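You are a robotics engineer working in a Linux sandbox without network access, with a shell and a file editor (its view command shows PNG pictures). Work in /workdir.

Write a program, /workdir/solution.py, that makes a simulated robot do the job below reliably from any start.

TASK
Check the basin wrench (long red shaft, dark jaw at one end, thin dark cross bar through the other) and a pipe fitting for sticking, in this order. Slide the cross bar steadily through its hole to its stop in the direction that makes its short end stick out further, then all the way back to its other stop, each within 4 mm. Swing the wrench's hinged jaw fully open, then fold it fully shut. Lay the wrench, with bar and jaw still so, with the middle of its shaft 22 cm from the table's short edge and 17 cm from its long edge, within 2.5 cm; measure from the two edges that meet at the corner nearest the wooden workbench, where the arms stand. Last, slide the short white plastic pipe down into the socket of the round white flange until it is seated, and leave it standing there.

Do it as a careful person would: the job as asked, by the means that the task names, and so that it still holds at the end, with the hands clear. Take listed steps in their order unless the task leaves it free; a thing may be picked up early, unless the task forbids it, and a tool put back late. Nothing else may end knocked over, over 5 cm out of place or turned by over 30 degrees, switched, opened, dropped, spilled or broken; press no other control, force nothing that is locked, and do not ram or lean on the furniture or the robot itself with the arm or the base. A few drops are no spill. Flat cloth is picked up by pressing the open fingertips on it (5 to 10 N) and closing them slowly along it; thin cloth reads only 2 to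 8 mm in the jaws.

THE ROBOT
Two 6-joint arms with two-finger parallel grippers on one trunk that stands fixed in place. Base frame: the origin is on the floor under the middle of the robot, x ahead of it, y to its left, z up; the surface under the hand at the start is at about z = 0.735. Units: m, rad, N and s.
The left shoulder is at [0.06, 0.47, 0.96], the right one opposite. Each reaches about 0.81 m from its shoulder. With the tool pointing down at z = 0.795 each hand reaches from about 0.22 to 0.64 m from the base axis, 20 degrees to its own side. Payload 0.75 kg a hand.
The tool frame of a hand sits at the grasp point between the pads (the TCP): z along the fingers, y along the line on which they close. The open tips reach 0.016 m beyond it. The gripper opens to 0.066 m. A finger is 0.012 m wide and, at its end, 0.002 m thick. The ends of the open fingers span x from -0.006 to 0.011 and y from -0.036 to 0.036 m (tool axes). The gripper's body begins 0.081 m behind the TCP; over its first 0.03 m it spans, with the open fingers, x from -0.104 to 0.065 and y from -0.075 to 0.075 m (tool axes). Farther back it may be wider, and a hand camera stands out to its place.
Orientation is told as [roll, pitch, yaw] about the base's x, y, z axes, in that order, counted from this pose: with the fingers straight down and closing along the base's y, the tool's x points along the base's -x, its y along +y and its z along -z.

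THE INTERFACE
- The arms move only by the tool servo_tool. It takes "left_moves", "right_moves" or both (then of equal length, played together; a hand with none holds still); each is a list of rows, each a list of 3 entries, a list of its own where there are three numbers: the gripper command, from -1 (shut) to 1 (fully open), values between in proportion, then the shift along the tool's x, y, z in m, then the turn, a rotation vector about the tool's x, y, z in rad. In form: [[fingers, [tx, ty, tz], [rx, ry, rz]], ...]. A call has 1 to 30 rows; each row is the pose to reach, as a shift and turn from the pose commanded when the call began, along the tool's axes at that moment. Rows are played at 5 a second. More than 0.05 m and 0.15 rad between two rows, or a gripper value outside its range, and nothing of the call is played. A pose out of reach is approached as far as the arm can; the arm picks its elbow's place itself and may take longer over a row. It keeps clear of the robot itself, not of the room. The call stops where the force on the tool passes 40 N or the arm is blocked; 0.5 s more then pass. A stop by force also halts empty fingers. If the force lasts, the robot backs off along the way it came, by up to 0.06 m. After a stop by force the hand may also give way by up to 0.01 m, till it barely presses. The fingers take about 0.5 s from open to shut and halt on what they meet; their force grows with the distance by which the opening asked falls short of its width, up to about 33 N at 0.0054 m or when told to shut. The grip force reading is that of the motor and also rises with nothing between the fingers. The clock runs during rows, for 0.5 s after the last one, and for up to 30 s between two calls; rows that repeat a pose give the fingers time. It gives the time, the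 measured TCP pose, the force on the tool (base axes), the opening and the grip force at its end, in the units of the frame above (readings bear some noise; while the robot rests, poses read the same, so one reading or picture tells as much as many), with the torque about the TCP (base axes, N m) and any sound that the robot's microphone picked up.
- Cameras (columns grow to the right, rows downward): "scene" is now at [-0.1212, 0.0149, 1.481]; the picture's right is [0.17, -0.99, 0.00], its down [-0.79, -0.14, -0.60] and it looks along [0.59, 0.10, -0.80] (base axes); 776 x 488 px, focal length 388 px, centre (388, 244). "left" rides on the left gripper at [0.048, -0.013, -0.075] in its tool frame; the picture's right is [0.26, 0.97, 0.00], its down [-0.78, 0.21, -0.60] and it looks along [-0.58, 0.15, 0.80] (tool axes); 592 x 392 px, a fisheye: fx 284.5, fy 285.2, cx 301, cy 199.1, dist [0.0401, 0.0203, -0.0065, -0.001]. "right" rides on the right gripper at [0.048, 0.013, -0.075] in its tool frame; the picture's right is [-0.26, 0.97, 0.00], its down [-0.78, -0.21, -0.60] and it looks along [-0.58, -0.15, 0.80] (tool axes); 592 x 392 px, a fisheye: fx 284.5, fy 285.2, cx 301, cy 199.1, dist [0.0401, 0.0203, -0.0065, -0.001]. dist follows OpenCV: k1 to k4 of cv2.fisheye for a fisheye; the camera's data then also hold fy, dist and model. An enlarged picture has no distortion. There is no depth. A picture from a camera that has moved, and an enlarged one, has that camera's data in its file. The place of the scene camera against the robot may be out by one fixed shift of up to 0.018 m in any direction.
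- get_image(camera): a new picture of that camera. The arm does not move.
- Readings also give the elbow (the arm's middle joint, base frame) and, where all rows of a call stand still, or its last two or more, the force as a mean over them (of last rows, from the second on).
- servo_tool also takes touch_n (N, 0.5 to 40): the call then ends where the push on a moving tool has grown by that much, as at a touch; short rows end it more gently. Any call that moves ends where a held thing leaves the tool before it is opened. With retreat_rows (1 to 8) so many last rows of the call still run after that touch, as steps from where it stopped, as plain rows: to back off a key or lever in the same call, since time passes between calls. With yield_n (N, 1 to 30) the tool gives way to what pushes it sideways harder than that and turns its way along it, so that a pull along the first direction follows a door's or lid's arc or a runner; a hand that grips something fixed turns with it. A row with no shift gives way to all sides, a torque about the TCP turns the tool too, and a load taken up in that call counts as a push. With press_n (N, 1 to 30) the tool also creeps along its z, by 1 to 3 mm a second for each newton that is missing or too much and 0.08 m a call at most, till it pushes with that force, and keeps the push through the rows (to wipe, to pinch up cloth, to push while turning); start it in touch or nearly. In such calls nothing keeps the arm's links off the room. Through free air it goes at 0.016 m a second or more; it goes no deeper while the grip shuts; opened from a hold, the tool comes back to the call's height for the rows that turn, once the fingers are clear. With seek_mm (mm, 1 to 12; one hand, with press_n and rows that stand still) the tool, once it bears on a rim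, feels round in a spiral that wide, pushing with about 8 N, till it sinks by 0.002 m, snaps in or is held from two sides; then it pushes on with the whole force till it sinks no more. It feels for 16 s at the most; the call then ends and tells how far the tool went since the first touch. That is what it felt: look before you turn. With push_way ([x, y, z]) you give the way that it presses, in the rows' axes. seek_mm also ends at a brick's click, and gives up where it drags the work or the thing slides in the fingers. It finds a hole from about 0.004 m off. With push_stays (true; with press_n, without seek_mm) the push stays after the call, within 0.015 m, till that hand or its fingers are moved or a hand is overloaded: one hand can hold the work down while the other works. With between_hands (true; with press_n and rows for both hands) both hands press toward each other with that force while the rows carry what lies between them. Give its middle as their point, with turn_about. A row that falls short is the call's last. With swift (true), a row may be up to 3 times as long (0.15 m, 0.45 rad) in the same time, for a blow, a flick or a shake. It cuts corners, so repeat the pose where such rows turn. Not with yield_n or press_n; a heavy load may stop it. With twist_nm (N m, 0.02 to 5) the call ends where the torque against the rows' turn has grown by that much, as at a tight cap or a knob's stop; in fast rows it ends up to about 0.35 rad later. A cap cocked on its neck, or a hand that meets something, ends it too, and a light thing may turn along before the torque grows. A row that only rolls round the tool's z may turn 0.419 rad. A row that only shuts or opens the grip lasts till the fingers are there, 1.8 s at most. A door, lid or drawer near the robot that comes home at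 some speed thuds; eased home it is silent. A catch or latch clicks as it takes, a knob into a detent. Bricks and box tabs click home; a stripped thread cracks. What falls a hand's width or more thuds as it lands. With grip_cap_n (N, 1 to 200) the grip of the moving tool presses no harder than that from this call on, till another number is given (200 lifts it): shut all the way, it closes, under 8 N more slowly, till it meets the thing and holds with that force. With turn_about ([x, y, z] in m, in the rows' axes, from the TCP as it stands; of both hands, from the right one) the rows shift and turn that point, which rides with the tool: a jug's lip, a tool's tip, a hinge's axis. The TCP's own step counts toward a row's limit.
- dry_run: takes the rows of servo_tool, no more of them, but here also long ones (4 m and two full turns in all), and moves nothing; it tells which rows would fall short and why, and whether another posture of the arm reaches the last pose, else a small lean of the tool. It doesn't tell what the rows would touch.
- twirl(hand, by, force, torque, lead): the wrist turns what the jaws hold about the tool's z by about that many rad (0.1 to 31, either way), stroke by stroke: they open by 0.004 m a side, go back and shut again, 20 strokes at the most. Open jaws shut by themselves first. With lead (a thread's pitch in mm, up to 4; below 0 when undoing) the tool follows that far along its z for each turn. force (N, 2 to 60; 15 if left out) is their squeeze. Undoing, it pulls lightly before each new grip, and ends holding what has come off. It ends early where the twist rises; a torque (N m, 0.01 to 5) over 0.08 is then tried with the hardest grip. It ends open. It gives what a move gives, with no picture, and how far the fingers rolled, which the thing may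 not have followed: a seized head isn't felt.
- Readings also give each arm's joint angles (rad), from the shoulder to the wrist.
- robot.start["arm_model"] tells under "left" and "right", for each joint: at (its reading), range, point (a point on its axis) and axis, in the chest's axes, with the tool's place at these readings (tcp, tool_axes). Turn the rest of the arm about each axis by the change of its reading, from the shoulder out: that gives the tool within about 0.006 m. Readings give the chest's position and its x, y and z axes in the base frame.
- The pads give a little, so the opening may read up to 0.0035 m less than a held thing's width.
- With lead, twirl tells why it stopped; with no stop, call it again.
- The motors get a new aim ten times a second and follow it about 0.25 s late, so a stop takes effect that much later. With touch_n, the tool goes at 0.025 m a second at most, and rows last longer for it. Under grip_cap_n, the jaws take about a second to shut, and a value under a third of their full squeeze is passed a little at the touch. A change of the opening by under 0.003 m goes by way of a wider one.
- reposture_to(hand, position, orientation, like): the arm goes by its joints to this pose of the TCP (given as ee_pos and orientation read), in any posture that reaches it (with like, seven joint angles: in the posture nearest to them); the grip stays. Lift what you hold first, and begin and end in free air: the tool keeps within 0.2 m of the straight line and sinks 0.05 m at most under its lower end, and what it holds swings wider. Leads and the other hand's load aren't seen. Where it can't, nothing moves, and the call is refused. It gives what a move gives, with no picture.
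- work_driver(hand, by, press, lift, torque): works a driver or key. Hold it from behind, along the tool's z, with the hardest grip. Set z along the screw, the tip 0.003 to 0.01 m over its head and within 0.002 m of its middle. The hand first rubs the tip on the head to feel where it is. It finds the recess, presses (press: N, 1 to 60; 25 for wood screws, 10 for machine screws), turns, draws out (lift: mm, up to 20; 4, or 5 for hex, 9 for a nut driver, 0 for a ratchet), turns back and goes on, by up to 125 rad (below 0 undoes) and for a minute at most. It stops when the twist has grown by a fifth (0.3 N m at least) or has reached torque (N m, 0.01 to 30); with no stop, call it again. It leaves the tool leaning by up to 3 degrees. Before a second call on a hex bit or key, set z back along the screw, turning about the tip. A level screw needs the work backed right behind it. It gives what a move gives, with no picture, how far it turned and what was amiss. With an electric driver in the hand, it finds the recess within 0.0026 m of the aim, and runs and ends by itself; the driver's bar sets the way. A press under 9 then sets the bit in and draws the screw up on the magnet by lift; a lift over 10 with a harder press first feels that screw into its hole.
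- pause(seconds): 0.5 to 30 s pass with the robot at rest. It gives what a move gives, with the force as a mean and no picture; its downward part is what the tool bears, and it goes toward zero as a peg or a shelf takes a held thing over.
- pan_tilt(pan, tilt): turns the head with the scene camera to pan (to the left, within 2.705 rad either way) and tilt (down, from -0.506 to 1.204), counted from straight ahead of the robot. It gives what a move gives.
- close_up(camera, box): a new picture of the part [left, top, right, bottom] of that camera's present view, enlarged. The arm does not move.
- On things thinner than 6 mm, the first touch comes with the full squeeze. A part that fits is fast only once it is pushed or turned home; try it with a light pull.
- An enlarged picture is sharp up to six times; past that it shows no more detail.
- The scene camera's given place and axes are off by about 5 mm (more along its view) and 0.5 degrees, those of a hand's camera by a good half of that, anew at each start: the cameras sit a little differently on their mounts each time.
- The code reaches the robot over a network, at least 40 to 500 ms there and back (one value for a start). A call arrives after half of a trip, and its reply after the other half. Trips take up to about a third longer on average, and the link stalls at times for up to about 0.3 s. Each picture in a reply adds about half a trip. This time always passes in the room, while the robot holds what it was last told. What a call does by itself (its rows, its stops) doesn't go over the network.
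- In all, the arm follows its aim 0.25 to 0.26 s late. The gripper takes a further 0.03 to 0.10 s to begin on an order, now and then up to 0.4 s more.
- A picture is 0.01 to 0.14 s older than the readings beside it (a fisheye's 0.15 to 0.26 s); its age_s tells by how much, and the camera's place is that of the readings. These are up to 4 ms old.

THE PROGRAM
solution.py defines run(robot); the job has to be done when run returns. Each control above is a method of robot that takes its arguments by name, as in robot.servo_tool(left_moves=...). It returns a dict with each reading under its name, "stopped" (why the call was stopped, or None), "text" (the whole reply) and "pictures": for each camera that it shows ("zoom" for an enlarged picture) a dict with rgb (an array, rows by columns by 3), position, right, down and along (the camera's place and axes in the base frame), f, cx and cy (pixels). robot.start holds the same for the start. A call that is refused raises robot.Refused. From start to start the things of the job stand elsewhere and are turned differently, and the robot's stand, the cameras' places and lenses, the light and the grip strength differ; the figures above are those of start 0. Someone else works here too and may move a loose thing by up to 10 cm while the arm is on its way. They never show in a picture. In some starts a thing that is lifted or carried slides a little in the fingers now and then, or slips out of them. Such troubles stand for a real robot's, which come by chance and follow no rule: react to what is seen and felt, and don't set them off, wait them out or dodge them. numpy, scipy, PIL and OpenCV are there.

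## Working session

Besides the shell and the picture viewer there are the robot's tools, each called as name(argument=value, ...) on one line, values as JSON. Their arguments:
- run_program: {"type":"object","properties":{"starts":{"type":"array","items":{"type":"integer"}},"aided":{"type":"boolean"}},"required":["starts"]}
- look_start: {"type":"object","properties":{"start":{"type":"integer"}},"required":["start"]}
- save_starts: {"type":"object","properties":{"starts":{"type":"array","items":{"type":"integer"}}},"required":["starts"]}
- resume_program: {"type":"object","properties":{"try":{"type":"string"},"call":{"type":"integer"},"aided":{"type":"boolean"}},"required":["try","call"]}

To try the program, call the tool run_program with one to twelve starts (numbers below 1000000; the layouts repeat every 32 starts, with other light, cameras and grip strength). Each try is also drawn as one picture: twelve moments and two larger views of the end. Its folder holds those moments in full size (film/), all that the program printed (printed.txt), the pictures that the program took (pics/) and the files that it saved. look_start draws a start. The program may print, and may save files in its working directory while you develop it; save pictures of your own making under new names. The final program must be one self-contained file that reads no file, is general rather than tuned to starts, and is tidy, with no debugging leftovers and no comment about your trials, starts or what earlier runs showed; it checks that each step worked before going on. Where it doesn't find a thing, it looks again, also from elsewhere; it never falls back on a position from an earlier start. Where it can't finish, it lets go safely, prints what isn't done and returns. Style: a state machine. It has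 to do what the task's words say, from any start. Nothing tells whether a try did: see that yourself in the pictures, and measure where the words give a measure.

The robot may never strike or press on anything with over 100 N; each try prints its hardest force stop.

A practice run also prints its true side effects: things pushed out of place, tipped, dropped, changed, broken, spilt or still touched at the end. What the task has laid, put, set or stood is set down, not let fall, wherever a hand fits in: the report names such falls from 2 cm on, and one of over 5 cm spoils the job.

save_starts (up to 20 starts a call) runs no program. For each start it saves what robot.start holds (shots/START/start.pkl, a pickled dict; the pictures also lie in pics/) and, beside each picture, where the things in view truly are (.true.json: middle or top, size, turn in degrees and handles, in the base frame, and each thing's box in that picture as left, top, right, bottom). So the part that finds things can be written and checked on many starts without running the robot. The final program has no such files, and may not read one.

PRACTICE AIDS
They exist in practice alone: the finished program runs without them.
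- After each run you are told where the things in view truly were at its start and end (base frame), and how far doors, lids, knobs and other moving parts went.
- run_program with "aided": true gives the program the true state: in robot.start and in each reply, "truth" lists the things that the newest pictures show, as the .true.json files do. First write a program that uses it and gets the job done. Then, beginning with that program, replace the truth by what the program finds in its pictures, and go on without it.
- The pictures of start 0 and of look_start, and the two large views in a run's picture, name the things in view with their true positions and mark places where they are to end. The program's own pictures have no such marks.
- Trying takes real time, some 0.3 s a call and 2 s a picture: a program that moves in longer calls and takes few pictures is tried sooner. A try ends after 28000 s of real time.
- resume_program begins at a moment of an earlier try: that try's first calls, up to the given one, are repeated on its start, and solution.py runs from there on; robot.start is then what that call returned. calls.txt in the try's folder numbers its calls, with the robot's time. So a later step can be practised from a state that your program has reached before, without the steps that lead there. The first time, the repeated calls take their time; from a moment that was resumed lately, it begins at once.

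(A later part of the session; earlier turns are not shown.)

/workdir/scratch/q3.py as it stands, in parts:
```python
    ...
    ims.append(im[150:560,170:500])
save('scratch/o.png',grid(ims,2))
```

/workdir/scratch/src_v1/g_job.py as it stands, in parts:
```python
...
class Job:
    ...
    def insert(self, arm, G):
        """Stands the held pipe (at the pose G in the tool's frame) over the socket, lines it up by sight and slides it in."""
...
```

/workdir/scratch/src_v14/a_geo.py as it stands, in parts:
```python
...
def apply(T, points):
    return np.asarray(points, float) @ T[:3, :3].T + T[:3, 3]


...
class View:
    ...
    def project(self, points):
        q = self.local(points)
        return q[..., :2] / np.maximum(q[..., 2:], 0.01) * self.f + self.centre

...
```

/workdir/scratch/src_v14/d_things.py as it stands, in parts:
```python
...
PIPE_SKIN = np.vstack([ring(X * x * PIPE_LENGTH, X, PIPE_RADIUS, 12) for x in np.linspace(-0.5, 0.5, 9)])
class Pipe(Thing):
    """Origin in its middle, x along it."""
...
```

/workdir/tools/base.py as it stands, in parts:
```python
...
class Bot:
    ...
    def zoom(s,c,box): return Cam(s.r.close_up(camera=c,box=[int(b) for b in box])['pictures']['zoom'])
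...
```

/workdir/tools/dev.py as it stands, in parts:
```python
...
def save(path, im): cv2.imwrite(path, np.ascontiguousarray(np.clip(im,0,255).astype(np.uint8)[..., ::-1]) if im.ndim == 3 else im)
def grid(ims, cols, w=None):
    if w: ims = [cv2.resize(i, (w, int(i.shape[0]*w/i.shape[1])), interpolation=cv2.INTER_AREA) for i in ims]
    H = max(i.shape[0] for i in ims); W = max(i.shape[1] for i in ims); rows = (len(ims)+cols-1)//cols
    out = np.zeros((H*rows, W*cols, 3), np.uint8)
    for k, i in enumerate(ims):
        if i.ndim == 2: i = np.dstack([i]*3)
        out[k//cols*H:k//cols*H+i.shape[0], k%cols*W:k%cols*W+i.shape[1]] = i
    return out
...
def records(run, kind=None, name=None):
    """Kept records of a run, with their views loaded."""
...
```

run_program(starts=[464,465,466,467,468,469,470,471,472,473,474,475], aided=true)

```text
start 464: the program ran to its end; ended at 363 s after 200 calls; force stops 0; side effects: none; picture: runs/084_start464/film.png
truly, at the start (base frame, m): wrench cross bar middle [0.298, 0.009, 0.744], slid to 0.008 (shut 0.0, open 0.03); wrench jaw middle [0.517, 0.176, 0.746], turned to 0.2 degrees (shut 0.0, open 60.0); basin wrench middle [0.409, 0.081, 0.745], turned 46.0 degrees; white pipe stub middle [0.456, -0.153, 0.746], turned 33.0 degrees; socket flange middle [0.453, -0.008, 0.751], turned -24.0 degrees; bagged supply tube middle [0.379, 0.251, 0.745], turned 43.0 degrees; rubber eraser block middle [0.552, -0.177, 0.747], turned 35.0 degrees; square key middle [0.58, -0.175, 0.742], turned -56.0 degrees; rubber stopper middle [0.574, -0.202, 0.746], turned 45.0 degrees; brass slug middle [0.6, -0.157, 0.741], turned 45.0 degrees; carpenter pencil middle [0.604, -0.139, 0.741], turned 27.0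 degrees; large roller wheel middle [0.537, 0.104, 0.747], turned to 0.7 degrees (shut 0.0, open 360.0); steel coupler middle [0.604, -0.177, 0.744], turned 45.0 degrees; brad box middle [0.604, 0.317, 0.746], turned 108.0 degrees; rubber washer middle [0.623, -0.156, 0.74], turned 45.0 degrees; large socket middle [0.636, -0.143, 0.748], turned 45.0 degrees
truly, at the end (base frame, m): wrench cross bar middle [0.302, -0.033, 0.744], slid to -0.0 (shut 0.0, open 0.03); wrench jaw middle [0.511, 0.148, 0.746], turned to 0.0 degrees (shut 0.0, open 60.0); basin wrench middle [0.412, 0.043, 0.745], turned 52.0 degrees; folding table top [0.778, -0.141, 0.735], turned -45.0 degrees; white pipe stub middle [0.453, -0.005, 0.796], turned -78.0 degrees; socket flange middle [0.453, -0.004, 0.751], turned -24.0 degrees; bagged supply tube middle [0.379, 0.251, 0.745], turned 43.0 degrees
truly, parts that move: wrench cross bar slides from 0 (shut) to 30 (open) mm: 8 at the start, -0 to 30 on the way, -0 at the end; wrench jaw turns from 0 (shut) to 60 (open) degrees: 0.2 at the start, -0 to 60 on the way, 0 at the end; large roller wheel turns from 0 (shut) to 360 (open) degrees: 0.7 at the start, 0.7 to 0.7 on the way, 0.7 at the end; small roller wheel turns from 0 (shut) to 360 (open) degrees: 0.4 at the start, 0.4 to 0.4 on the way, 0.4 at the end; left tool box latch turns from 0 (shut) to 100 (open) degrees: 84 at the start, 84 to 84 on the way, 84 at the end
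The job is done.

start 465: the program ran to its end; ended at 526 s after 292 calls; force stops 0; side effects: none; picture: runs/084_start465/film.png
truly, at the start (base frame, m): wrench cross bar middle [0.246, -0.012, 0.744], slid to 0.008 (shut 0.0, open 0.03); wrench jaw middle [0.465, 0.155, 0.746], turned to 0.2 degrees (shut 0.0, open 60.0); basin wrench middle [0.357, 0.06, 0.745], turned 46.0 degrees; white pipe stub middle [0.39, -0.124, 0.746], turned 102.0 degrees; socket flange middle [0.447, 0.02, 0.751], turned 87.0 degrees; bagged supply tube middle [0.379, 0.251, 0.745], turned 43.0 degrees; brad box middle [0.604, 0.317, 0.746], turned 108.0 degrees; rubber eraser block middle [0.552, -0.177, 0.747], turned 35.0 degrees; solder spool middle [0.681, 0.29, 0.756], turned 5.0 degrees; large roller wheel middle [0.537, 0.104, 0.747], turned to 0.7 degrees (shut 0.0, open 360.0); square key middle [0.58, -0.175, 0.742], turned -56.0 degrees; rubber stopper middle [0.574, -0.202, 0.746], turned 45.0 degrees; dark nut middle [0.588, -0.166, 0.741], turned 45.0 degrees; brass slug middle [0.6, -0.157, 0.741], turned 45.0 degrees; carpenter pencil middle [0.604, -0.139, 0.741], turned 27.0 degrees; torpedo level middle [0.683, 0.198, 0.747], turned 136.0 degrees
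truly, at the end (base frame, m): wrench cross bar middle [0.297, -0.031, 0.744], slid to 0.0 (shut 0.0, open 0.03); wrench jaw middle [0.505, 0.151, 0.746], turned to -0.0 degrees (shut 0.0, open 60.0); basin wrench middle [0.407, 0.046, 0.745], turned 52.0 degrees; folding table top [0.778, -0.141, 0.735], turned -45.0 degrees; white pipe stub middle [0.39, -0.124, 0.746], turned 102.0 degrees; socket flange middle [0.457, 0.004, 0.751], turned 87.0 degrees; bagged supply tube middle [0.379, 0.251, 0.745], turned 43.0 degrees
truly, parts that move: wrench cross bar slides from 0 (shut) to 30 (open) mm: 8 at the start, -0 to 30 on the way, 0 at the end; wrench jaw turns from 0 (shut) to 60 (open) degrees: 0.2 at the start, -0 to 60 on the way, -0 at the end; large roller wheel turns from 0 (shut) to 360 (open) degrees: 0.7 at the start, 0.7 to 0.7 on the way, 0.7 at the end; small roller wheel turns from 0 (shut) to 360 (open) degrees: 0.4 at the start, 0.4 to 0.4 on the way, 0.4 at the end
Trouble: the white pipe is not where it was
Trouble: the white pipe is not where it was
Trouble: the white pipe is not where it was
Trouble: the white pipe is not where it was
Trouble: the white pipe does not lie still
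Trouble: the white pipe does not lie still
Trouble: the white pipe does not lie still
Not done: seat the pipe in the flange

start 466: the program ran to its end; ended at 424 s after 205 calls; force stops 0; side effects: none; picture: runs/084_start466/film.png
truly, at the start (base frame, m): wrench cross bar middle [0.338, -0.007, 0.744], slid to 0.008 (shut 0.0, open 0.03); wrench jaw middle [0.557, 0.16, 0.746], turned to 0.2 degrees (shut 0.0, open 60.0); basin wrench middle [0.449, 0.064, 0.745], turned 46.0 degrees; white pipe stub middle [0.394, -0.111, 0.746], turned -172.0 degrees; socket flange middle [0.491, -0.039, 0.751], turned 133.0 degrees; bagged supply tube middle [0.379, 0.251, 0.745], turned 43.0 degrees; large roller wheel middle [0.537, 0.104, 0.747], turned to 0.7 degrees (shut 0.0, open 360.0); brad box middle [0.604, 0.318, 0.746], turned 108.0 degrees; rubber eraser block middle [0.552, -0.177, 0.747], turned 35.0 degrees; square key middle [0.58, -0.175, 0.742], turned -56.0 degrees; rubber stopper middle [0.574, -0.202, 0.746], turned 45.0 degrees; carpenter pencil middle [0.604, -0.139, 0.741], turned 27.0 degrees; brass slug middle [0.6, -0.156, 0.741], turned 45.0 degrees; spline roller middle [0.625, 0.1, 0.747], turned -3.0 degrees; steel coupler middle [0.604, -0.176, 0.744], turned 45.0 degrees; midget wrench pouch middle [0.622, 0.021, 0.738], turned 44.0 degrees
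truly, at the end (base frame, m): wrench cross bar middle [0.327, -0.058, 0.744], slid to 0.0016 (shut 0.0, open 0.03); wrench jaw middle [0.492, 0.164, 0.746], turned to 0.0 degrees (shut 0.0, open 60.0); basin wrench middle [0.417, 0.04, 0.745], turned 64.0 degrees; folding table top [0.778, -0.141, 0.735], turned -45.0 degrees; white pipe stub middle [0.494, -0.033, 0.796], turned 101.0 degrees; socket flange middle [0.494, -0.033, 0.751], turned 133.0 degrees; bagged supply tube middle [0.379, 0.251, 0.745], turned 43.0 degrees
truly, parts that move: wrench cross bar slides from 0 (shut) to 30 (open) mm: 8 at the start, -0 to 30 on the way, 1.6 at the end; wrench jaw turns from 0 (shut) to 60 (open) degrees: 0.2 at the start, -0 to 60 on the way, 0 at the end; large roller wheel turns from 0 (shut) to 360 (open) degrees: 0.7 at the start, 0.7 to 0.7 on the way, 0.7 at the end; small roller wheel turns from 0 (shut) to 360 (open) degrees: 0.4 at the start, 0.4 to 0.4 on the way, 0.4 at the end; left tool box latch turns from 0 (shut) to 100 (open) degrees: 84 at the start, 84 to 84 on the way, 84 at the end
The job is done.

start 467: the program ran to its end; ended at 424 s after 237 calls; force stops 0; side effects: none; picture: runs/084_start467/film.png
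truly, at the start (base frame, m): wrench cross bar middle [0.304, 0.067, 0.744], slid to 0.008 (shut 0.0, open 0.03); wrench jaw middle [0.523, 0.234, 0.746], turned to 0.2 degrees (shut 0.0, open 60.0); basin wrench middle [0.415, 0.139, 0.745], turned 46.0 degrees; white pipe stub middle [0.384, -0.049, 0.746], turned -117.0 degrees; socket flange middle [0.511, 0.026, 0.751], turned -45.0 degrees; bagged supply tube middle [0.379, 0.251, 0.745], turned 43.0 degrees; large roller wheel middle [0.537, 0.104, 0.747], turned to 0.7 degrees (shut 0.0, open 360.0); rubber eraser block middle [0.552, -0.177, 0.747], turned 35.0 degrees; brad box middle [0.604, 0.317, 0.746], turned 108.0 degrees; square key middle [0.58, -0.175, 0.742], turned -56.0 degrees; midget wrench pouch middle [0.622, 0.021, 0.738], turned 44.0 degrees; carpenter pencil middle [0.604, -0.139, 0.741], turned 27.0 degrees; rubber stopper middle [0.574, -0.202, 0.746], turned 45.0 degrees; spline roller middle [0.625, 0.099, 0.747], turned -3.0 degrees; steel coupler middle [0.604, -0.177, 0.744], turned 45.0 degrees; rubber washer middle [0.623, -0.156, 0.74], turned 45.0 degrees
truly, at the end (base frame, m): wrench cross bar middle [0.297, -0.027, 0.744], slid to 0.0005 (shut 0.0, open 0.03); wrench jaw middle [0.506, 0.154, 0.746], turned to 0.0 degrees (shut 0.0, open 60.0); basin wrench middle [0.407, 0.049, 0.745], turned 52.0 degrees; white pipe stub middle [0.508, 0.024, 0.796], turned -104.0 degrees; socket flange middle [0.508, 0.024, 0.751], turned -44.0 degrees; bagged supply tube middle [0.379, 0.251, 0.745], turned 43.0 degrees
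truly, parts that move: wrench cross bar slides from 0 (shut) to 30 (open) mm: 8 at the start, -0 to 30 on the way, 0.5 at the end; wrench jaw turns from 0 (shut) to 60 (open) degrees: 0.2 at the start, -0 to 60 on the way, 0 at the end; large roller wheel turns from 0 (shut) to 360 (open) degrees: 0.7 at the start, 0.7 to 0.7 on the way, 0.7 at the end; small roller wheel turns from 0 (shut) to 360 (open) degrees: 0.4 at the start, 0.4 to 0.4 on the way, 0.4 at the end
Trouble: the basin wrench is not where it was
The job is done.

start 468: the program ran to its end; ended at 356 s after 203 calls; force stops 0; side effects: none; picture: runs/084_start468/film.png
truly, at the start (base frame, m): wrench cross bar middle [0.305, 0.009, 0.744], slid to 0.008 (shut 0.0, open 0.03); wrench jaw middle [0.524, 0.176, 0.746], turned to 0.2 degrees (shut 0.0, open 60.0); basin wrench middle [0.415, 0.08, 0.745], turned 46.0 degrees; white pipe stub middle [0.396, -0.102, 0.746], turned 132.0 degrees; socket flange middle [0.476, -0.046, 0.751], turned -156.0 degrees; bagged supply tube middle [0.379, 0.251, 0.745], turned 43.0 degrees; brad box middle [0.604, 0.317, 0.746], turned 108.0 degrees; large roller wheel middle [0.537, 0.104, 0.747], turned to 0.7 degrees (shut 0.0, open 360.0); solder spool middle [0.681, 0.29, 0.756], turned 5.0 degrees; rubber eraser block middle [0.552, -0.177, 0.747], turned 35.0 degrees; torpedo level middle [0.683, 0.198, 0.747], turned 136.0 degrees; spline roller middle [0.625, 0.099, 0.747], turned -3.0 degrees; square key middle [0.58, -0.175, 0.742], turned -56.0 degrees; rubber stopper middle [0.574, -0.202, 0.746], turned 45.0 degrees; dark nut middle [0.588, -0.166, 0.741], turned 45.0 degrees; brass slug middle [0.6, -0.157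, 0.741], turned 45.0 degrees
truly, at the end (base frame, m): wrench cross bar middle [0.283, 0.047, 0.744], slid to 0.0 (shut 0.0, open 0.03); wrench jaw middle [0.559, 0.054, 0.746], turned to 0.0 degrees (shut 0.0, open 60.0); basin wrench middle [0.416, 0.036, 0.745], turned 12.0 degrees; folding table top [0.778, -0.141, 0.735], turned -45.0 degrees; white pipe stub middle [0.476, -0.04, 0.796], turned 101.0 degrees; socket flange middle [0.476, -0.04, 0.751], turned -156.0 degrees; bagged supply tube middle [0.379, 0.251, 0.745], turned 43.0 degrees
truly, parts that move: wrench cross bar slides from 0 (shut) to 30 (open) mm: 8 at the start, -0 to 30 on the way, 0 at the end; wrench jaw turns from 0 (shut) to 60 (open) degrees: 0.2 at the start, -0 to 60 on the way, 0 at the end; large roller wheel turns from 0 (shut) to 360 (open) degrees: 0.7 at the start, 0.7 to 0.7 on the way, 0.7 at the end; small roller wheel turns from 0 (shut) to 360 (open) degrees: 0.4 at the start, 0.4 to 0.4 on the way, 0.4 at the end; left tool box latch turns from 0 (shut) to 100 (open) degrees: 84 at the start, 84 to 84 on the way, 84 at the end
The job is done.

start 469: the program ran to its end; ended at 421 s after 230 calls; force stops 0; side effects: none; picture: runs/084_start469/film.png
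truly, at the start (base frame, m): wrench cross bar middle [0.278, 0.013, 0.744], slid to 0.008 (shut 0.0, open 0.03); wrench jaw middle [0.497, 0.18, 0.746], turned to 0.2 degrees (shut 0.0, open 60.0); basin wrench middle [0.388, 0.085, 0.745], turned 46.0 degrees; white pipe stub middle [0.397, -0.049, 0.746], turned -57.0 degrees; socket flange middle [0.472, 0.022, 0.751], turned -38.0 degrees; bagged supply tube middle [0.379, 0.251, 0.745], turned 43.0 degrees; brad box middle [0.604, 0.317, 0.746], turned 108.0 degrees; solder spool middle [0.681, 0.29, 0.756], turned 5.0 degrees; large roller wheel middle [0.537, 0.104, 0.747], turned to 0.7 degrees (shut 0.0, open 360.0); torpedo level middle [0.683, 0.198, 0.747], turned 136.0 degrees; rubber eraser block middle [0.552, -0.177, 0.747], turned 35.0 degrees; spline roller middle [0.625, 0.099, 0.747], turned -3.0 degrees; bagged drain plug middle [0.765, 0.209, 0.775], turned -45.0 degrees; large screwdriver middle [0.639, 0.158, 0.748], turned 153.0 degrees; square key middle [0.58, -0.175, 0.742], turned -56.0 degrees; rubber stopper middle [0.574, -0.202, 0.746], turned 45.0 degrees
truly, at the end (base frame, m): wrench cross bar middle [0.32, -0.055, 0.744], slid to 0.0002 (shut 0.0, open 0.03); wrench jaw middle [0.491, 0.162, 0.746], turned to 0.2 degrees (shut 0.0, open 60.0); basin wrench middle [0.414, 0.041, 0.745], turned 62.0 degrees; white pipe stub middle [0.479, 0.016, 0.796], turned -102.0 degrees; socket flange middle [0.479, 0.016, 0.751], turned -38.0 degrees; bagged supply tube middle [0.379, 0.251, 0.745], turned 43.0 degrees
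truly, parts that move: wrench cross bar slides from 0 (shut) to 30 (open) mm: 8 at the start, -0 to 30 on the way, 0.2 at the end; wrench jaw turns from 0 (shut) to 60 (open) degrees: 0.2 at the start, -0 to 60 on the way, 0.2 at the end; large roller wheel turns from 0 (shut) to 360 (open) degrees: 0.7 at the start, 0.7 to 0.7 on the way, 0.7 at the end; small roller wheel turns from 0 (shut) to 360 (open) degrees: 0.4 at the start, 0.4 to 0.4 on the way, 0.4 at the end
The job is done.

start 470: the program ran to its end; ended at 454 s after 243 calls; force stops 0; side effects: none; picture: runs/084_start470/film.png
truly, at the start (base frame, m): wrench cross bar middle [0.231, 0.05, 0.744], slid to 0.008 (shut 0.0, open 0.03); wrench jaw middle [0.45, 0.217, 0.746], turned to 0.2 degrees (shut 0.0, open 60.0); basin wrench middle [0.342, 0.121, 0.745], turned 46.0 degrees; white pipe stub middle [0.523, -0.075, 0.746], turned 51.0 degrees; socket flange middle [0.395, -0.008, 0.751], turned 43.0 degrees; bagged supply tube middle [0.379, 0.251, 0.745], turned 43.0 degrees; brad box middle [0.604, 0.318, 0.746], turned 108.0 degrees; large roller wheel middle [0.537, 0.104, 0.747], turned to 0.7 degrees (shut 0.0, open 360.0); solder spool middle [0.681, 0.29, 0.756], turned 5.0 degrees; torpedo level middle [0.683, 0.199, 0.747], turned 136.0 degrees; spline roller middle [0.625, 0.1, 0.747], turned -3.0 degrees; large screwdriver middle [0.639, 0.158, 0.748], turned 153.0 degrees; rubber eraser block middle [0.552, -0.177, 0.747], turned 35.0 degrees
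truly, at the end (base frame, m): wrench cross bar middle [0.441, -0.095, 0.744], slid to 0.0001 (shut 0.0, open 0.03); wrench jaw middle [0.371, 0.173, 0.746], turned to -0.0 degrees (shut 0.0, open 60.0); basin wrench middle [0.421, 0.038, 0.745], turned 115.0 degrees; white pipe stub middle [0.381, -0.029, 0.796], turned -58.0 degrees; socket flange middle [0.381, -0.029, 0.751], turned 41.0 degrees; bagged supply tube middle [0.379, 0.251, 0.745], turned 43.0 degrees
truly, parts that move: wrench cross bar slides from 0 (shut) to 30 (open) mm: 8 at the start, -0 to 30 on the way, 0.1 at the end; wrench jaw turns from 0 (shut) to 60 (open) degrees: 0.2 at the start, 0 to 60 on the way, -0 at the end; large roller wheel turns from 0 (shut) to 360 (open) degrees: 0.7 at the start, 0.7 to 0.7 on the way, 0.7 at the end; small roller wheel turns from 0 (shut) to 360 (open) degrees: 0.4 at the start, 0.4 to 0.4 on the way, 0.4 at the end
The job is done.

start 471: the program ran to its end; ended at 405 s after 201 calls; force stops 0; side effects: none; picture: runs/084_start471/film.png
truly, at the start (base frame, m): wrench cross bar middle [0.265, -0.001, 0.744], slid to 0.008 (shut 0.0, open 0.03); wrench jaw middle [0.484, 0.166, 0.746], turned to 0.2 degrees (shut 0.0, open 60.0); basin wrench middle [0.376, 0.07, 0.745], turned 46.0 degrees; white pipe stub middle [0.455, -0.091, 0.746], turned -57.0 degrees; socket flange middle [0.511, 0.026, 0.751], turned -45.0 degrees; bagged supply tube middle [0.379, 0.251, 0.745], turned 43.0 degrees; brad box middle [0.604, 0.317, 0.746], turned 108.0 degrees; large roller wheel middle [0.537, 0.104, 0.747], turned to 0.7 degrees (shut 0.0, open 360.0); solder spool middle [0.681, 0.29, 0.756], turned 5.0 degrees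; rubber eraser block middle [0.552, -0.177, 0.747], turned 35.0 degrees; torpedo level middle [0.683, 0.198, 0.747], turned 136.0 degrees; spline roller middle [0.625, 0.099, 0.747], turned -3.0 degrees; square key middle [0.58, -0.175, 0.742], turned -56.0 degrees; rubber stopper middle [0.574, -0.202, 0.746], turned 45.0 degrees; carpenter pencil middle [0.604, -0.139, 0.741], turned 27.0 degrees; brass slug middle [0.6, -0.157, 0.741], turned 45.0 degrees
truly, at the end (base frame, m): wrench cross bar middle [0.346, -0.072, 0.744], slid to 0.0002 (shut 0.0, open 0.03); wrench jaw middle [0.469, 0.176, 0.746], turned to 0.0 degrees (shut 0.0, open 60.0); basin wrench middle [0.418, 0.041, 0.745], turned 74.0 degrees; white pipe stub middle [0.509, 0.027, 0.796], turned -47.0 degrees; socket flange middle [0.509, 0.027, 0.751], turned -46.0 degrees; bagged supply tube middle [0.379, 0.251, 0.745], turned 43.0 degrees
truly, parts that move: wrench cross bar slides from 0 (shut) to 30 (open) mm: 8 at the start, -0 to 30 on the way, 0.2 at the end; wrench jaw turns from 0 (shut) to 60 (open) degrees: 0.2 at the start, -0 to 60 on the way, 0 at the end; large roller wheel turns from 0 (shut) to 360 (open) degrees: 0.7 at the start, 0.7 to 0.7 on the way, 0.7 at the end; small roller wheel turns from 0 (shut) to 360 (open) degrees: 0.4 at the start, 0.4 to 0.4 on the way, 0.4 at the end; left tool box latch turns from 0 (shut) to 100 (open) degrees: 84 at the start, 84 to 84 on the way, 84 at the end
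The job is done.

start 472: the program ran to its end; ended at 405 s after 233 calls; force stops 0; side effects: none; picture: runs/084_start472/film.png
truly, at the start (base frame, m): wrench cross bar middle [0.318, 0.072, 0.744], slid to 0.008 (shut 0.0, open 0.03); wrench jaw middle [0.537, 0.239, 0.746], turned to 0.1 degrees (shut 0.0, open 60.0); basin wrench middle [0.429, 0.143, 0.745], turned 46.0 degrees; white pipe stub middle [0.451, -0.12, 0.746], turned -146.0 degrees; socket flange middle [0.46, 0.031, 0.751], turned -84.0 degrees; bagged supply tube middle [0.379, 0.251, 0.745], turned 43.0 degrees; brad box middle [0.604, 0.318, 0.746], turned 108.0 degrees; large roller wheel middle [0.537, 0.104, 0.747], turned to 0.7 degrees (shut 0.0, open 360.0); solder spool middle [0.681, 0.29, 0.756], turned 5.0 degrees; rubber stopper middle [0.574, -0.202, 0.746], turned 45.0 degrees; midget wrench pouch middle [0.622, 0.021, 0.738], turned 44.0 degrees; steel coupler middle [0.604, -0.176, 0.744], turned 45.0 degrees; torpedo level middle [0.683, 0.199, 0.747], turned 136.0 degrees; spline roller middle [0.625, 0.1, 0.747], turned -3.0 degrees; large socket middle [0.637, -0.143, 0.748], turned 45.0 degrees; large screwdriver middle [0.639, 0.158, 0.748], turned 153.0 degrees
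truly, at the end (base frame, m): wrench cross bar middle [0.394, -0.092, 0.744], slid to 0.0006 (shut 0.0, open 0.03); wrench jaw middle [0.405, 0.185, 0.746], turned to 0.0 degrees (shut 0.0, open 60.0); basin wrench middle [0.413, 0.041, 0.745], turned 98.0 degrees; folding table top [0.778, -0.141, 0.735], turned -45.0 degrees; white pipe stub middle [0.481, 0.052, 0.796], turned 103.0 degrees; socket flange middle [0.481, 0.052, 0.751], turned -83.0 degrees; bagged supply tube middle [0.379, 0.251, 0.745], turned 43.0 degrees
truly, parts that move: wrench cross bar slides from 0 (shut) to 30 (open) mm: 8 at the start, -0 to 30 on the way, 0.6 at the end; wrench jaw turns from 0 (shut) to 60 (open) degrees: 0.1 at the start, 0 to 60 on the way, 0 at the end; large roller wheel turns from 0 (shut) to 360 (open) degrees: 0.7 at the start, 0.7 to 0.7 on the way, 0.7 at the end; small roller wheel turns from 0 (shut) to 360 (open) degrees: 0.4 at the start, 0.4 to 0.4 on the way, 0.4 at the end; left tool box latch turns from 0 (shut) to 100 (open) degrees: 84 at the start, 84 to 84 on the way, 84 at the end
The job is done.

start 473: the program ran to its end; ended at 338 s after 181 calls; force stops 0; side effects: none; picture: runs/084_start473/film.png
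truly, at the start (base frame, m): wrench cross bar middle [0.267, 0.055, 0.744], slid to 0.008 (shut 0.0, open 0.03); wrench jaw middle [0.486, 0.222, 0.746], turned to 0.2 degrees (shut 0.0, open 60.0); basin wrench middle [0.377, 0.127, 0.745], turned 46.0 degrees; white pipe stub middle [0.403, -0.055, 0.746], turned 77.0 degrees; socket flange middle [0.511, 0.026, 0.751], turned -45.0 degrees; bagged supply tube middle [0.379, 0.251, 0.745], turned 43.0 degrees; brad box middle [0.604, 0.317, 0.746], turned 108.0 degrees; large roller wheel middle [0.537, 0.104, 0.747], turned to 0.7 degrees (shut 0.0, open 360.0); solder spool middle [0.681, 0.29, 0.756], turned 5.0 degrees; rubber eraser block middle [0.552, -0.177, 0.747], turned 35.0 degrees; square key middle [0.58, -0.175, 0.742], turned -56.0 degrees; rubber stopper middle [0.574, -0.202, 0.746], turned 45.0 degrees; carpenter pencil middle [0.604, -0.139, 0.741], turned 27.0 degrees; brass slug middle [0.6, -0.157, 0.741], turned 45.0 degrees; torpedo level middle [0.683, 0.198, 0.747], turned 136.0 degrees; steel coupler middle [0.604, -0.177, 0.744], turned 45.0 degrees
truly, at the end (base frame, m): wrench cross bar middle [0.302, -0.036, 0.744], slid to 0.0001 (shut 0.0, open 0.03); wrench jaw middle [0.506, 0.151, 0.746], turned to -0.0 degrees (shut 0.0, open 60.0); basin wrench middle [0.409, 0.044, 0.745], turned 53.0 degrees; folding table top [0.778, -0.141, 0.735], turned -45.0 degrees; white pipe stub middle [0.512, 0.028, 0.796], turned -58.0 degrees; socket flange middle [0.512, 0.029, 0.751], turned -46.0 degrees; bagged supply tube middle [0.379, 0.251, 0.745], turned 43.0 degrees
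truly, parts that move: wrench cross bar slides from 0 (shut) to 30 (open) mm: 8 at the start, -0 to 30 on the way, 0.1 at the end; wrench jaw turns from 0 (shut) to 60 (open) degrees: 0.2 at the start, 0 to 60 on the way, -0 at the end; large roller wheel turns from 0 (shut) to 360 (open) degrees: 0.7 at the start, 0.7 to 0.7 on the way, 0.7 at the end; small roller wheel turns from 0 (shut) to 360 (open) degrees: 0.4 at the start, 0.4 to 0.4 on the way, 0.4 at the end; left tool box latch turns from 0 (shut) to 100 (open) degrees: 84 at the start, 84 to 84 on the way, 84 at the end
The job is done.

start 474: the program ran to its end; ended at 475 s after 227 calls; force stops 0; side effects: none; picture: runs/084_start474/film.png
truly, at the start (base frame, m): wrench cross bar middle [0.27, -0.003, 0.744], slid to 0.008 (shut 0.0, open 0.03); wrench jaw middle [0.489, 0.164, 0.746], turned to 0.2 degrees (shut 0.0, open 60.0); basin wrench middle [0.381, 0.068, 0.745], turned 46.0 degrees; white pipe stub middle [0.4, -0.071, 0.746], turned -3.0 degrees; socket flange middle [0.481, 0.016, 0.751], turned 45.0 degrees; bagged supply tube middle [0.379, 0.251, 0.745], turned 43.0 degrees; brad box middle [0.604, 0.318, 0.746], turned 108.0 degrees; large roller wheel middle [0.537, 0.104, 0.747], turned to 0.7 degrees (shut 0.0, open 360.0); solder spool middle [0.681, 0.29, 0.756], turned 5.0 degrees; spline roller middle [0.625, 0.1, 0.747], turned -3.0 degrees; torpedo level middle [0.683, 0.199, 0.747], turned 136.0 degrees; large screwdriver middle [0.639, 0.158, 0.748], turned 153.0 degrees; rubber eraser block middle [0.552, -0.177, 0.747], turned 35.0 degrees; midget wrench pouch middle [0.622, 0.021, 0.738], turned 44.0 degrees; bagged drain plug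 middle [0.765, 0.21, 0.775], turned -45.0 degrees; square key middle [0.58, -0.175, 0.742], turned -56.0 degrees
truly, at the end (base frame, m): wrench cross bar middle [0.395, -0.091, 0.744], slid to 0.0006 (shut 0.0, open 0.03); wrench jaw middle [0.403, 0.185, 0.746], turned to 0.1 degrees (shut 0.0, open 60.0); basin wrench middle [0.413, 0.041, 0.745], turned 99.0 degrees; folding table top [0.778, -0.141, 0.735], turned -45.0 degrees; white pipe stub middle [0.481, 0.015, 0.796], turned 62.0 degrees; socket flange middle [0.481, 0.015, 0.751], turned 44.0 degrees; bagged supply tube middle [0.379, 0.251, 0.745], turned 43.0 degrees
truly, parts that move: wrench cross bar slides from 0 (shut) to 30 (open) mm: 8 at the start, -0 to 30 on the way, 0.6 at the end; wrench jaw turns from 0 (shut) to 60 (open) degrees: 0.2 at the start, -0 to 60 on the way, 0.1 at the end; large roller wheel turns from 0 (shut) to 360 (open) degrees: 0.7 at the start, 0.7 to 0.7 on the way, 0.7 at the end; small roller wheel turns from 0 (shut) to 360 (open) degrees: 0.4 at the start, 0.4 to 0.4 on the way, 0.4 at the end
The job is done.

start 475: the program ran to its end; ended at 419 s after 203 calls; force stops 0; side effects: none; picture: runs/084_start475/film.png
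truly, at the start (base frame, m): wrench cross bar middle [0.305, 0.022, 0.744], slid to 0.008 (shut 0.0, open 0.03); wrench jaw middle [0.524, 0.189, 0.746], turned to 0.2 degrees (shut 0.0, open 60.0); basin wrench middle [0.416, 0.094, 0.745], turned 46.0 degrees; white pipe stub middle [0.422, -0.142, 0.746], turned 41.0 degrees; socket flange middle [0.489, -0.041, 0.751], turned 138.0 degrees; bagged supply tube middle [0.379, 0.251, 0.745], turned 43.0 degrees; rubber eraser block middle [0.552, -0.177, 0.747], turned 35.0 degrees; square key middle [0.58, -0.175, 0.742], turned -56.0 degrees; rubber stopper middle [0.574, -0.202, 0.746], turned 45.0 degrees; large roller wheel middle [0.537, 0.104, 0.747], turned to 0.7 degrees (shut 0.0, open 360.0); dark nut middle [0.588, -0.166, 0.741], turned 45.0 degrees; brass slug middle [0.6, -0.157, 0.741], turned 45.0 degrees; carpenter pencil middle [0.604, -0.139, 0.741], turned 27.0 degrees; steel coupler middle [0.604, -0.177, 0.744], turned 45.0 degrees; brad box middle [0.604, 0.317, 0.746], turned 108.0 degrees; rubber washer middle [0.623, -0.156, 0.74], turned 45.0 degrees
truly, at the end (base frame, m): wrench cross bar middle [0.321, -0.052, 0.744], slid to 0.0008 (shut 0.0, open 0.03); wrench jaw middle [0.5, 0.159, 0.746], turned to -0.0 degrees (shut 0.0, open 60.0); basin wrench middle [0.418, 0.04, 0.745], turned 60.0 degrees; folding table top [0.778, -0.141, 0.735], turned -45.0 degrees; white pipe stub middle [0.488, -0.039, 0.796], turned -75.0 degrees; socket flange middle [0.488, -0.04, 0.751], turned 138.0 degrees; bagged supply tube middle [0.379, 0.251, 0.745], turned 43.0 degrees
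truly, parts that move: wrench cross bar slides from 0 (shut) to 30 (open) mm: 8 at the start, -0 to 30 on the way, 0.8 at the end; wrench jaw turns from 0 (shut) to 60 (open) degrees: 0.2 at the start, -0 to 60 on the way, -0 at the end; large roller wheel turns from 0 (shut) to 360 (open) degrees: 0.7 at the start, 0.7 to 0.7 on the way, 0.7 at the end; small roller wheel turns from 0 (shut) to 360 (open) degrees: 0.4 at the start, 0.4 to 0.4 on the way, 0.4 at the end; left tool box latch turns from 0 (shut) to 100 (open) degrees: 84 at the start, 84 to 84 on the way, 84 at the end
The job is done.
```

```bash
cd /workdir && grep "calibrated\|lined up\|^table" runs/084_start465/out.txt; sed -n '/== seat_pipe/,$p' runs/084_start465/out.txt | grep "pipe" | cut -c1-170 | grep -v "^==" | head -50; cat > scratch/q5.py <<'E'
import sys; sys.path.insert(0,'tools')
from dev import *
R=[r for r in records('084_start465','track','white pipe') if r['views'][0].joints is not None]
ims=[]
R=R[-19:]
for r in R[:6]:
    v=r['views'][0]; p=Pipe(); p.x=r['x']; im=v.rgb.copy()
    for uv in v.project(apply(p.pose,PIPE_SKIN[[*range(12),*range(-12,0)]])): cv2.circle(im,tuple(uv.astype(int).tolist()),1,(255,0,0),-1)
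    cv2.putText(im,os.path.basename(v.path)[:3],(5,20),0,0.6,(255,0,0),2); ims.append(im)
save('scratch/o.png',grid(ims,3,520))
E
python3 scratch/q5.py
```

```text
table [ 0.7882 -0.1435  0.735  -0.7924] 0.63 lift 0.0148 goal [0.4218 0.0429 0.735 ]
calibrated left 8 853 True [ 0.   -0.05 -0.47 -1.54 -0.21 -1.59] [ 2.   0.3 -0.5] [-0.14  0.11  0.01] 0.18
lined up left basin wrench [ -0.4   1.1  -1.4 -15.3]
calibrated right 8 1047 True [ 0.   -0.07 -0.43  0.7   1.33  0.65] [ 1.5 -0.  -0.2] [0.37 0.12 0.02] 0.21
lined up right basin wrench [11.7 -0.9 -0.4 -5.4]
plan white pipe 0 0.46 left [  33.   32.  115.   48.   44. -130.]
   track white pipe [(0.16, 0.64, [16.0, 37.0, 0.0, 176.0])]
   track white pipe [(0.1, 0.57, [-11.0, -14.0, 0.0, -161.0])]
Trouble: the white pipe is not where it was
   track white pipe [(0.05, 0.63, [-40.0, -19.0, 0.0, -263.0])]
   find white pipe [(0.23, 0.59, [0.403, -0.121]), (0.2, 0.82, [0.391, -0.122]), (0.18, 0.55, [0.403, -0.121]), (0.16, 0.69, [0.394, -0.122]), (0.14, 0.56, [0.678, 0.395]
   find white pipe [(0.24, 0.78, [0.426, 0.308]), (0.23, 0.69, [0.296, 0.184]), (0.2, 0.65, [0.306, 0.171]), (0.17, 0.54, [0.448, 0.291])]
plan white pipe 0 0.6 left [  28.   35.  115.   52.   53. -143.]
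   track white pipe [(0.2, 0.69, [15.0, 26.0, 0.0, 3.0])]
   track white pipe [(0.09, 0.56, [-17.0, -6.0, 0.0, -113.0])]
Trouble: the white pipe is not where it was
   find white pipe [(0.24, 0.59, [0.403, -0.121]), (0.19, 0.84, [0.391, -0.122]), (0.19, 0.57, [0.403, -0.121]), (0.17, 0.65, [0.398, -0.121]), (0.15, 0.64, [0.671, 0.402
   find white pipe [(0.34, 0.7, [0.307, 0.196]), (0.3, 0.67, [0.285, 0.188]), (0.3, 0.7, [0.302, 0.194]), (0.29, 0.69, [0.303, 0.199])]
plan white pipe 0 0.46 left [  29.   32.  115.   44.   48. -135.]
   track white pipe [(0.13, 0.67, [20.0, 29.0, 0.0, -43.0])]
   track white pipe [(0.13, 0.72, [12.0, 31.0, 0.0, -36.0])]
   track white pipe [(0.08, 0.64, [29.0, 16.0, 0.0, -14.0])]
Trouble: the white pipe is not where it was
   track white pipe [(0.07, 0.61, [-11.0, -23.0, 0.0, 58.0])]
   find white pipe [(0.22, 0.58, [0.403, -0.121]), (0.2, 0.83, [0.391, -0.122]), (0.19, 0.78, [0.394, -0.122]), (0.17, 0.84, [0.391, -0.122]), (0.15, 0.63, [0.399, -0.121
   find white pipe [(0.34, 0.82, [0.395, 0.258]), (0.28, 0.82, [0.395, 0.258]), (0.27, 0.76, [0.391, 0.276]), (0.26, 0.71, [0.424, 0.299])]
plan white pipe 0 0.43 left [ 51.  33. 113. -47.  46. 130.]
   track white pipe [(0.11, 0.54, [-32.0, -29.0, 0.0, 103.0])]
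Trouble: the white pipe is not where it was
   track white pipe [(0.04, 0.53, [-23.0, 13.0, 0.0, 118.0])]
   find white pipe [(0.23, 0.61, [0.401, -0.121]), (0.21, 0.83, [0.391, -0.122]), (0.17, 0.83, [0.391, -0.122]), (0.17, 0.6, [0.401, -0.121]), (0.15, 0.63, [0.398, -0.121
   find white pipe [(0.37, 0.78, [0.429, 0.288]), (0.33, 0.74, [0.437, 0.316]), (0.27, 0.78, [0.429, 0.288]), (0.25, 0.71, [0.457, 0.328])]
plan white pipe 0 0.43 left [ 44.  32. 117. -55.  39. 125.]
   track white pipe [(0.2, 0.71, [-22.0, -23.0, 0.0, 104.0])]
   track white pipe [(0.13, 0.66, [-32.0, -23.0, 0.0, 89.0])]
   track white pipe [(0.17, 0.67, [-25.0, -30.0, 0.0, -36.0])]
   track white pipe [(0.12, 0.68, [-25.0, -27.0, 0.0, 65.0])]
   track white pipe [(0.15, 0.65, [-42.0, -14.0, 0.0, 117.0])]
Trouble: the white pipe does not lie still
   track white pipe [(0.13, 0.57, [23.0, -4.0, 0.0, -127.0])]
   find white pipe [(0.26, 0.62, [0.401, -0.121]), (0.2, 0.58, [0.403, -0.121]), (0.19, 0.57, [0.403, -0.121]), (0.18, 0.79, [0.394, -0.122]), (0.18, 0.7, [0.394, -0.122]
   find white pipe [(0.23, 0.69, [0.305, 0.169]), (0.18, 0.68, [0.305, 0.169]), (0.18, 0.72, [0.425, 0.307]), (0.17, 0.68, [0.31, 0.173])]
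plan white pipe 0 0.97 left [  28.   34.  118.   61.   48. -154.]
   track white pipe [(0.21, 0.75, [24.0, 27.0, 0.0, -64.0])]
   track white pipe [(0.15, 0.68, [21.0, 22.0, 0.0, -80.0])]
   track white pipe [(0.15, 0.66, [23.0, 22.0, 0.0, 35.0])]
   track white pipe [(0.17, 0.67, [38.0, 34.0, 0.0, -69.0])]
   track white pipe [(0.16, 0.65, [22.0, 40.0, 0.0, 81.0])]
Trouble: the white pipe does not lie still
   track white pipe [(0.1, 0.74, [-7.0, -4.0, 0.0, -207.0])]
   find white pipe [(0.27, 0.62, [0.401, -0.121]), (0.21, 0.59, [0.403, -0.121]), (0.18, 0.56, [0.403, -0.121]), (0.18, 0.69, [0.394, -0.122]), (0.18, 0.62, [0.401, -0.12
   find white pipe [(0.3, 0.9, [0.428, 0.309]), (0.24, 0.83, [0.441, 0.293]), (0.17, 0.57, [0.314, 0.178]), (0.17, 0.59, [0.314, 0.178])]
plan white pipe 0 0.43 left [ 41.  30. 120. -59.  36. 127.]
   track white pipe [(0.21, 0.79, [-32.0, -24.0, 0.0, 17.0])]
   track white pipe [(0.16, 0.76, [-39.0, -12.0, 0.0, 185.0])]
```

View /workdir/scratch/o.png

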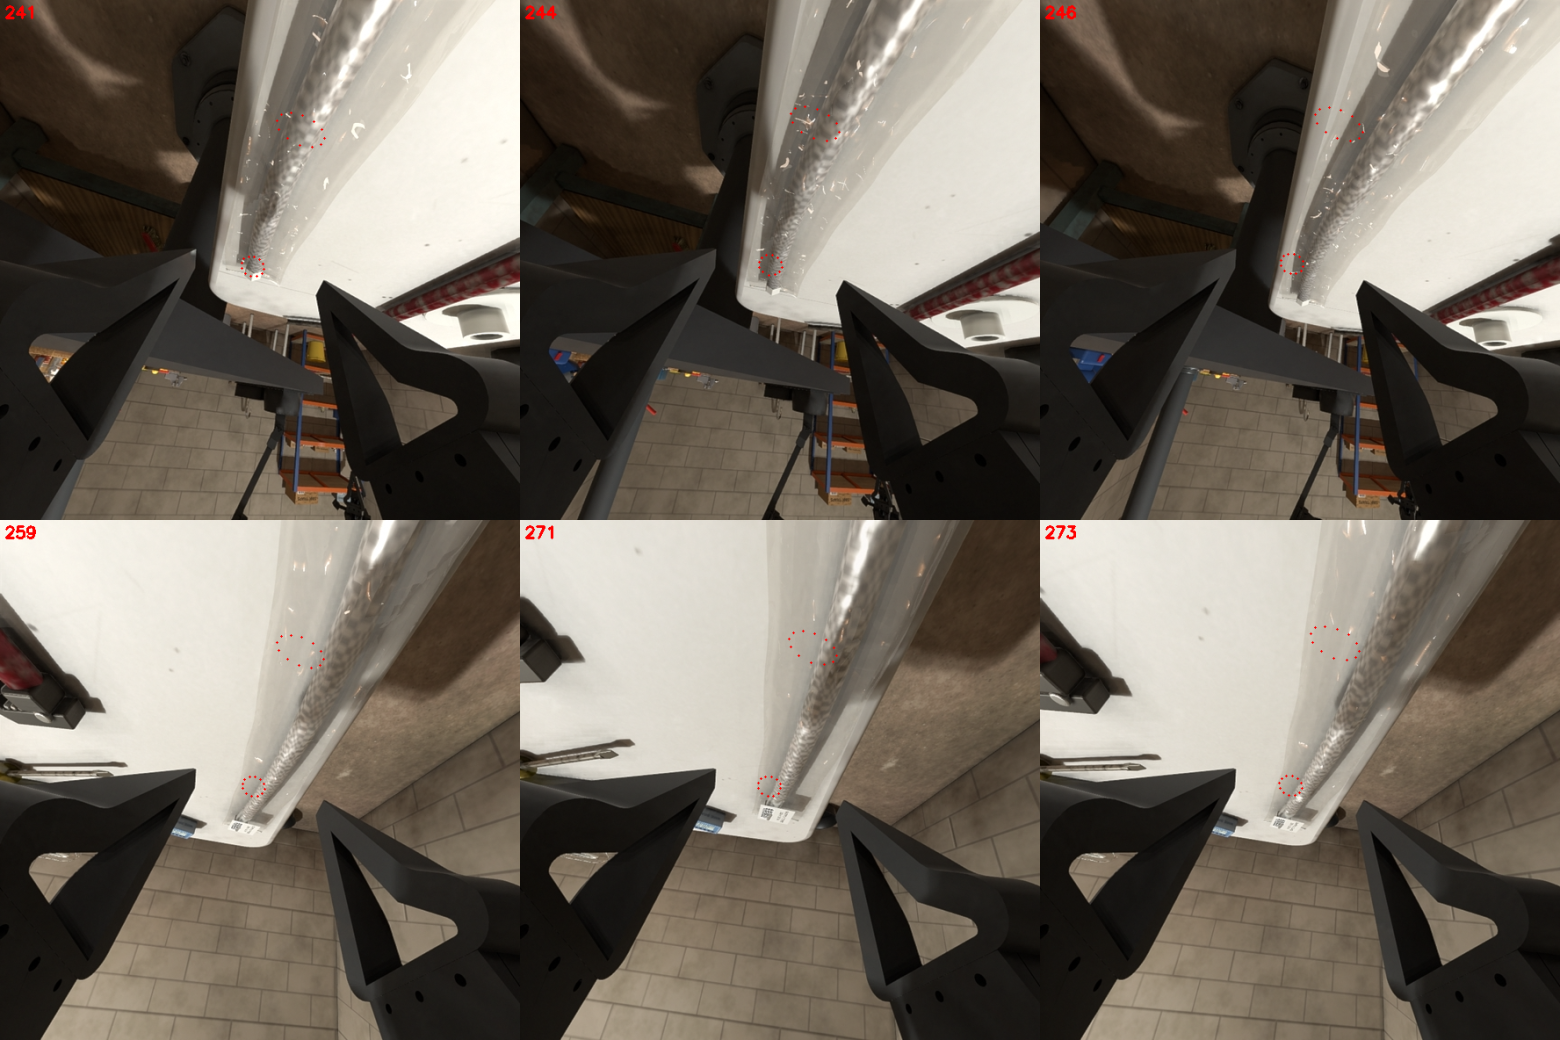

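```bash
cd /workdir && sed -n '1,/== seat_pipe/p' runs/084_start465/out.txt | grep "pipe\|==" | cut -c1-200 | sed 's/ W .*//' | head -40; python3 - <<'E'
import sys; sys.path.insert(0,'tools')
from dev import *
P=sorted(glob.glob('runs/084_start465/pics/*zoom.png'))
P=[p for p in P if 62<=int(os.path.basename(p)[:3])<=90]
ims=[]
for p in P[:12]:
    im=cv2.imread(p)[...,::-1].copy(); cv2.putText(im,os.path.basename(p)[:3],(5,30),0,1,(255,0,0),2); ims.append(cv2.resize(im,(400,260)))
save('scratch/o.png',grid(ims,4))
E
```

```text
== set_up
== calibrate
== survey
   find white pipe [(0.29, 0.61, [0.401, -0.121]), (0.2, 0.67, [0.394, -0.122]), (0.2, 0.56, [0.403, -0.121]), (0.2, 0.68, [0.394, -0.122]), (0.18, 0.61, [0.401, -0.121])]
   find white pipe [(0.23, 0.71, [0.286, 0.182]), (0.16, 0.5, [0.303, 0.167]), (0.15, 0.52, [0.276, 0.19]), (0.13, 0.49, [0.304, 0.166])]
== slide_bar_out
   track white pipe [(0.16, 0.79, [0.0, 2.0, 0.0, -15.0])]
== slide_bar_back
   track white pipe [(0.16, 0.77, [0.0, 2.0, 0.0, -14.0])]
== swing_jaw
   track white pipe [(0.22, 0.79, [0.0, 2.0, 0.0, -14.0])]
== survey
   track white pipe [(0.11, 0.66, [2.0, 4.0, 0.0, -5.0])]
   find white pipe [(0.23, 0.58, [0.403, -0.121]), (0.21, 0.8, [0.391, -0.122]), (0.2, 0.69, [0.393, -0.115]), (0.2, 0.56, [0.403, -0.121]), (0.16, 0.63, [0.671, 0.402])]
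   find white pipe [(0.24, 0.69, [0.303, 0.165]), (0.23, 0.77, [0.306, 0.169]), (0.19, 0.74, [0.423, 0.307]), (0.14, 0.49, [0.392, 0.309])]
== lay_wrench
   track white pipe [(0.17, 0.74, [-17.0, 20.0, 0.0, 15.0])]
   track white pipe []
   find white pipe [(0.14, 0.57, [0.283, 0.19]), (0.14, 0.58, [0.236, 0.092]), (0.11, 0.46, [0.308, 0.164]), (0.1, 0.45, [0.3, 0.164])]
   track white pipe [(0.14, 0.63, [-15.0, 18.0, 0.0, -63.0])]
   track white pipe []
   find white pipe [(0.15, 0.61, [0.286, 0.188]), (0.14, 0.63, [0.288, 0.183]), (0.14, 0.58, [0.236, 0.092]), (0.11, 0.54, [0.307, 0.173])]
   track white pipe [(0.11, 0.62, [5.0, 3.0, 0.0, -77.0])]
   track white pipe [(0.07, 0.64, [-16.0, -26.0, 0.0, 2.0])]
   find white pipe [(0.14, 0.6, [0.305, 0.166]), (0.12, 0.67, [0.305, 0.165]), (0.11, 0.58, [0.306, 0.152]), (0.08, 0.47, [0.325, 0.123])]
   track white pipe [(0.06, 0.67, [-7.0, 10.0, 0.0, 36.0])]
   track white pipe [(0.17, 0.83, [-33.0, -12.0, 0.0, 55.0])]
   find white pipe [(0.13, 0.5, [0.269, 0.109]), (0.13, 0.55, [0.277, 0.103]), (0.1, 0.44, [0.36, 0.128]), (0.1, 0.4, [0.384, 0.097])]
== survey
   track white pipe [(0.09, 0.57, [-14.0, 26.0, 0.0, -175.0])]
   find white pipe [(0.26, 0.61, [0.401, -0.121]), (0.2, 0.61, [0.401, -0.121]), (0.2, 0.58, [0.403, -0.121]), (0.19, 0.7, [0.394, -0.122]), (0.16, 0.64, [0.671, 0.402])]
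   find white pipe [(0.24, 0.77, [0.435, 0.314]), (0.21, 0.7, [0.305, 0.17]), (0.2, 0.7, [0.318, 0.181]), (0.15, 0.63, [0.294, 0.182])]
== check_wrench
== seat_pipe
```

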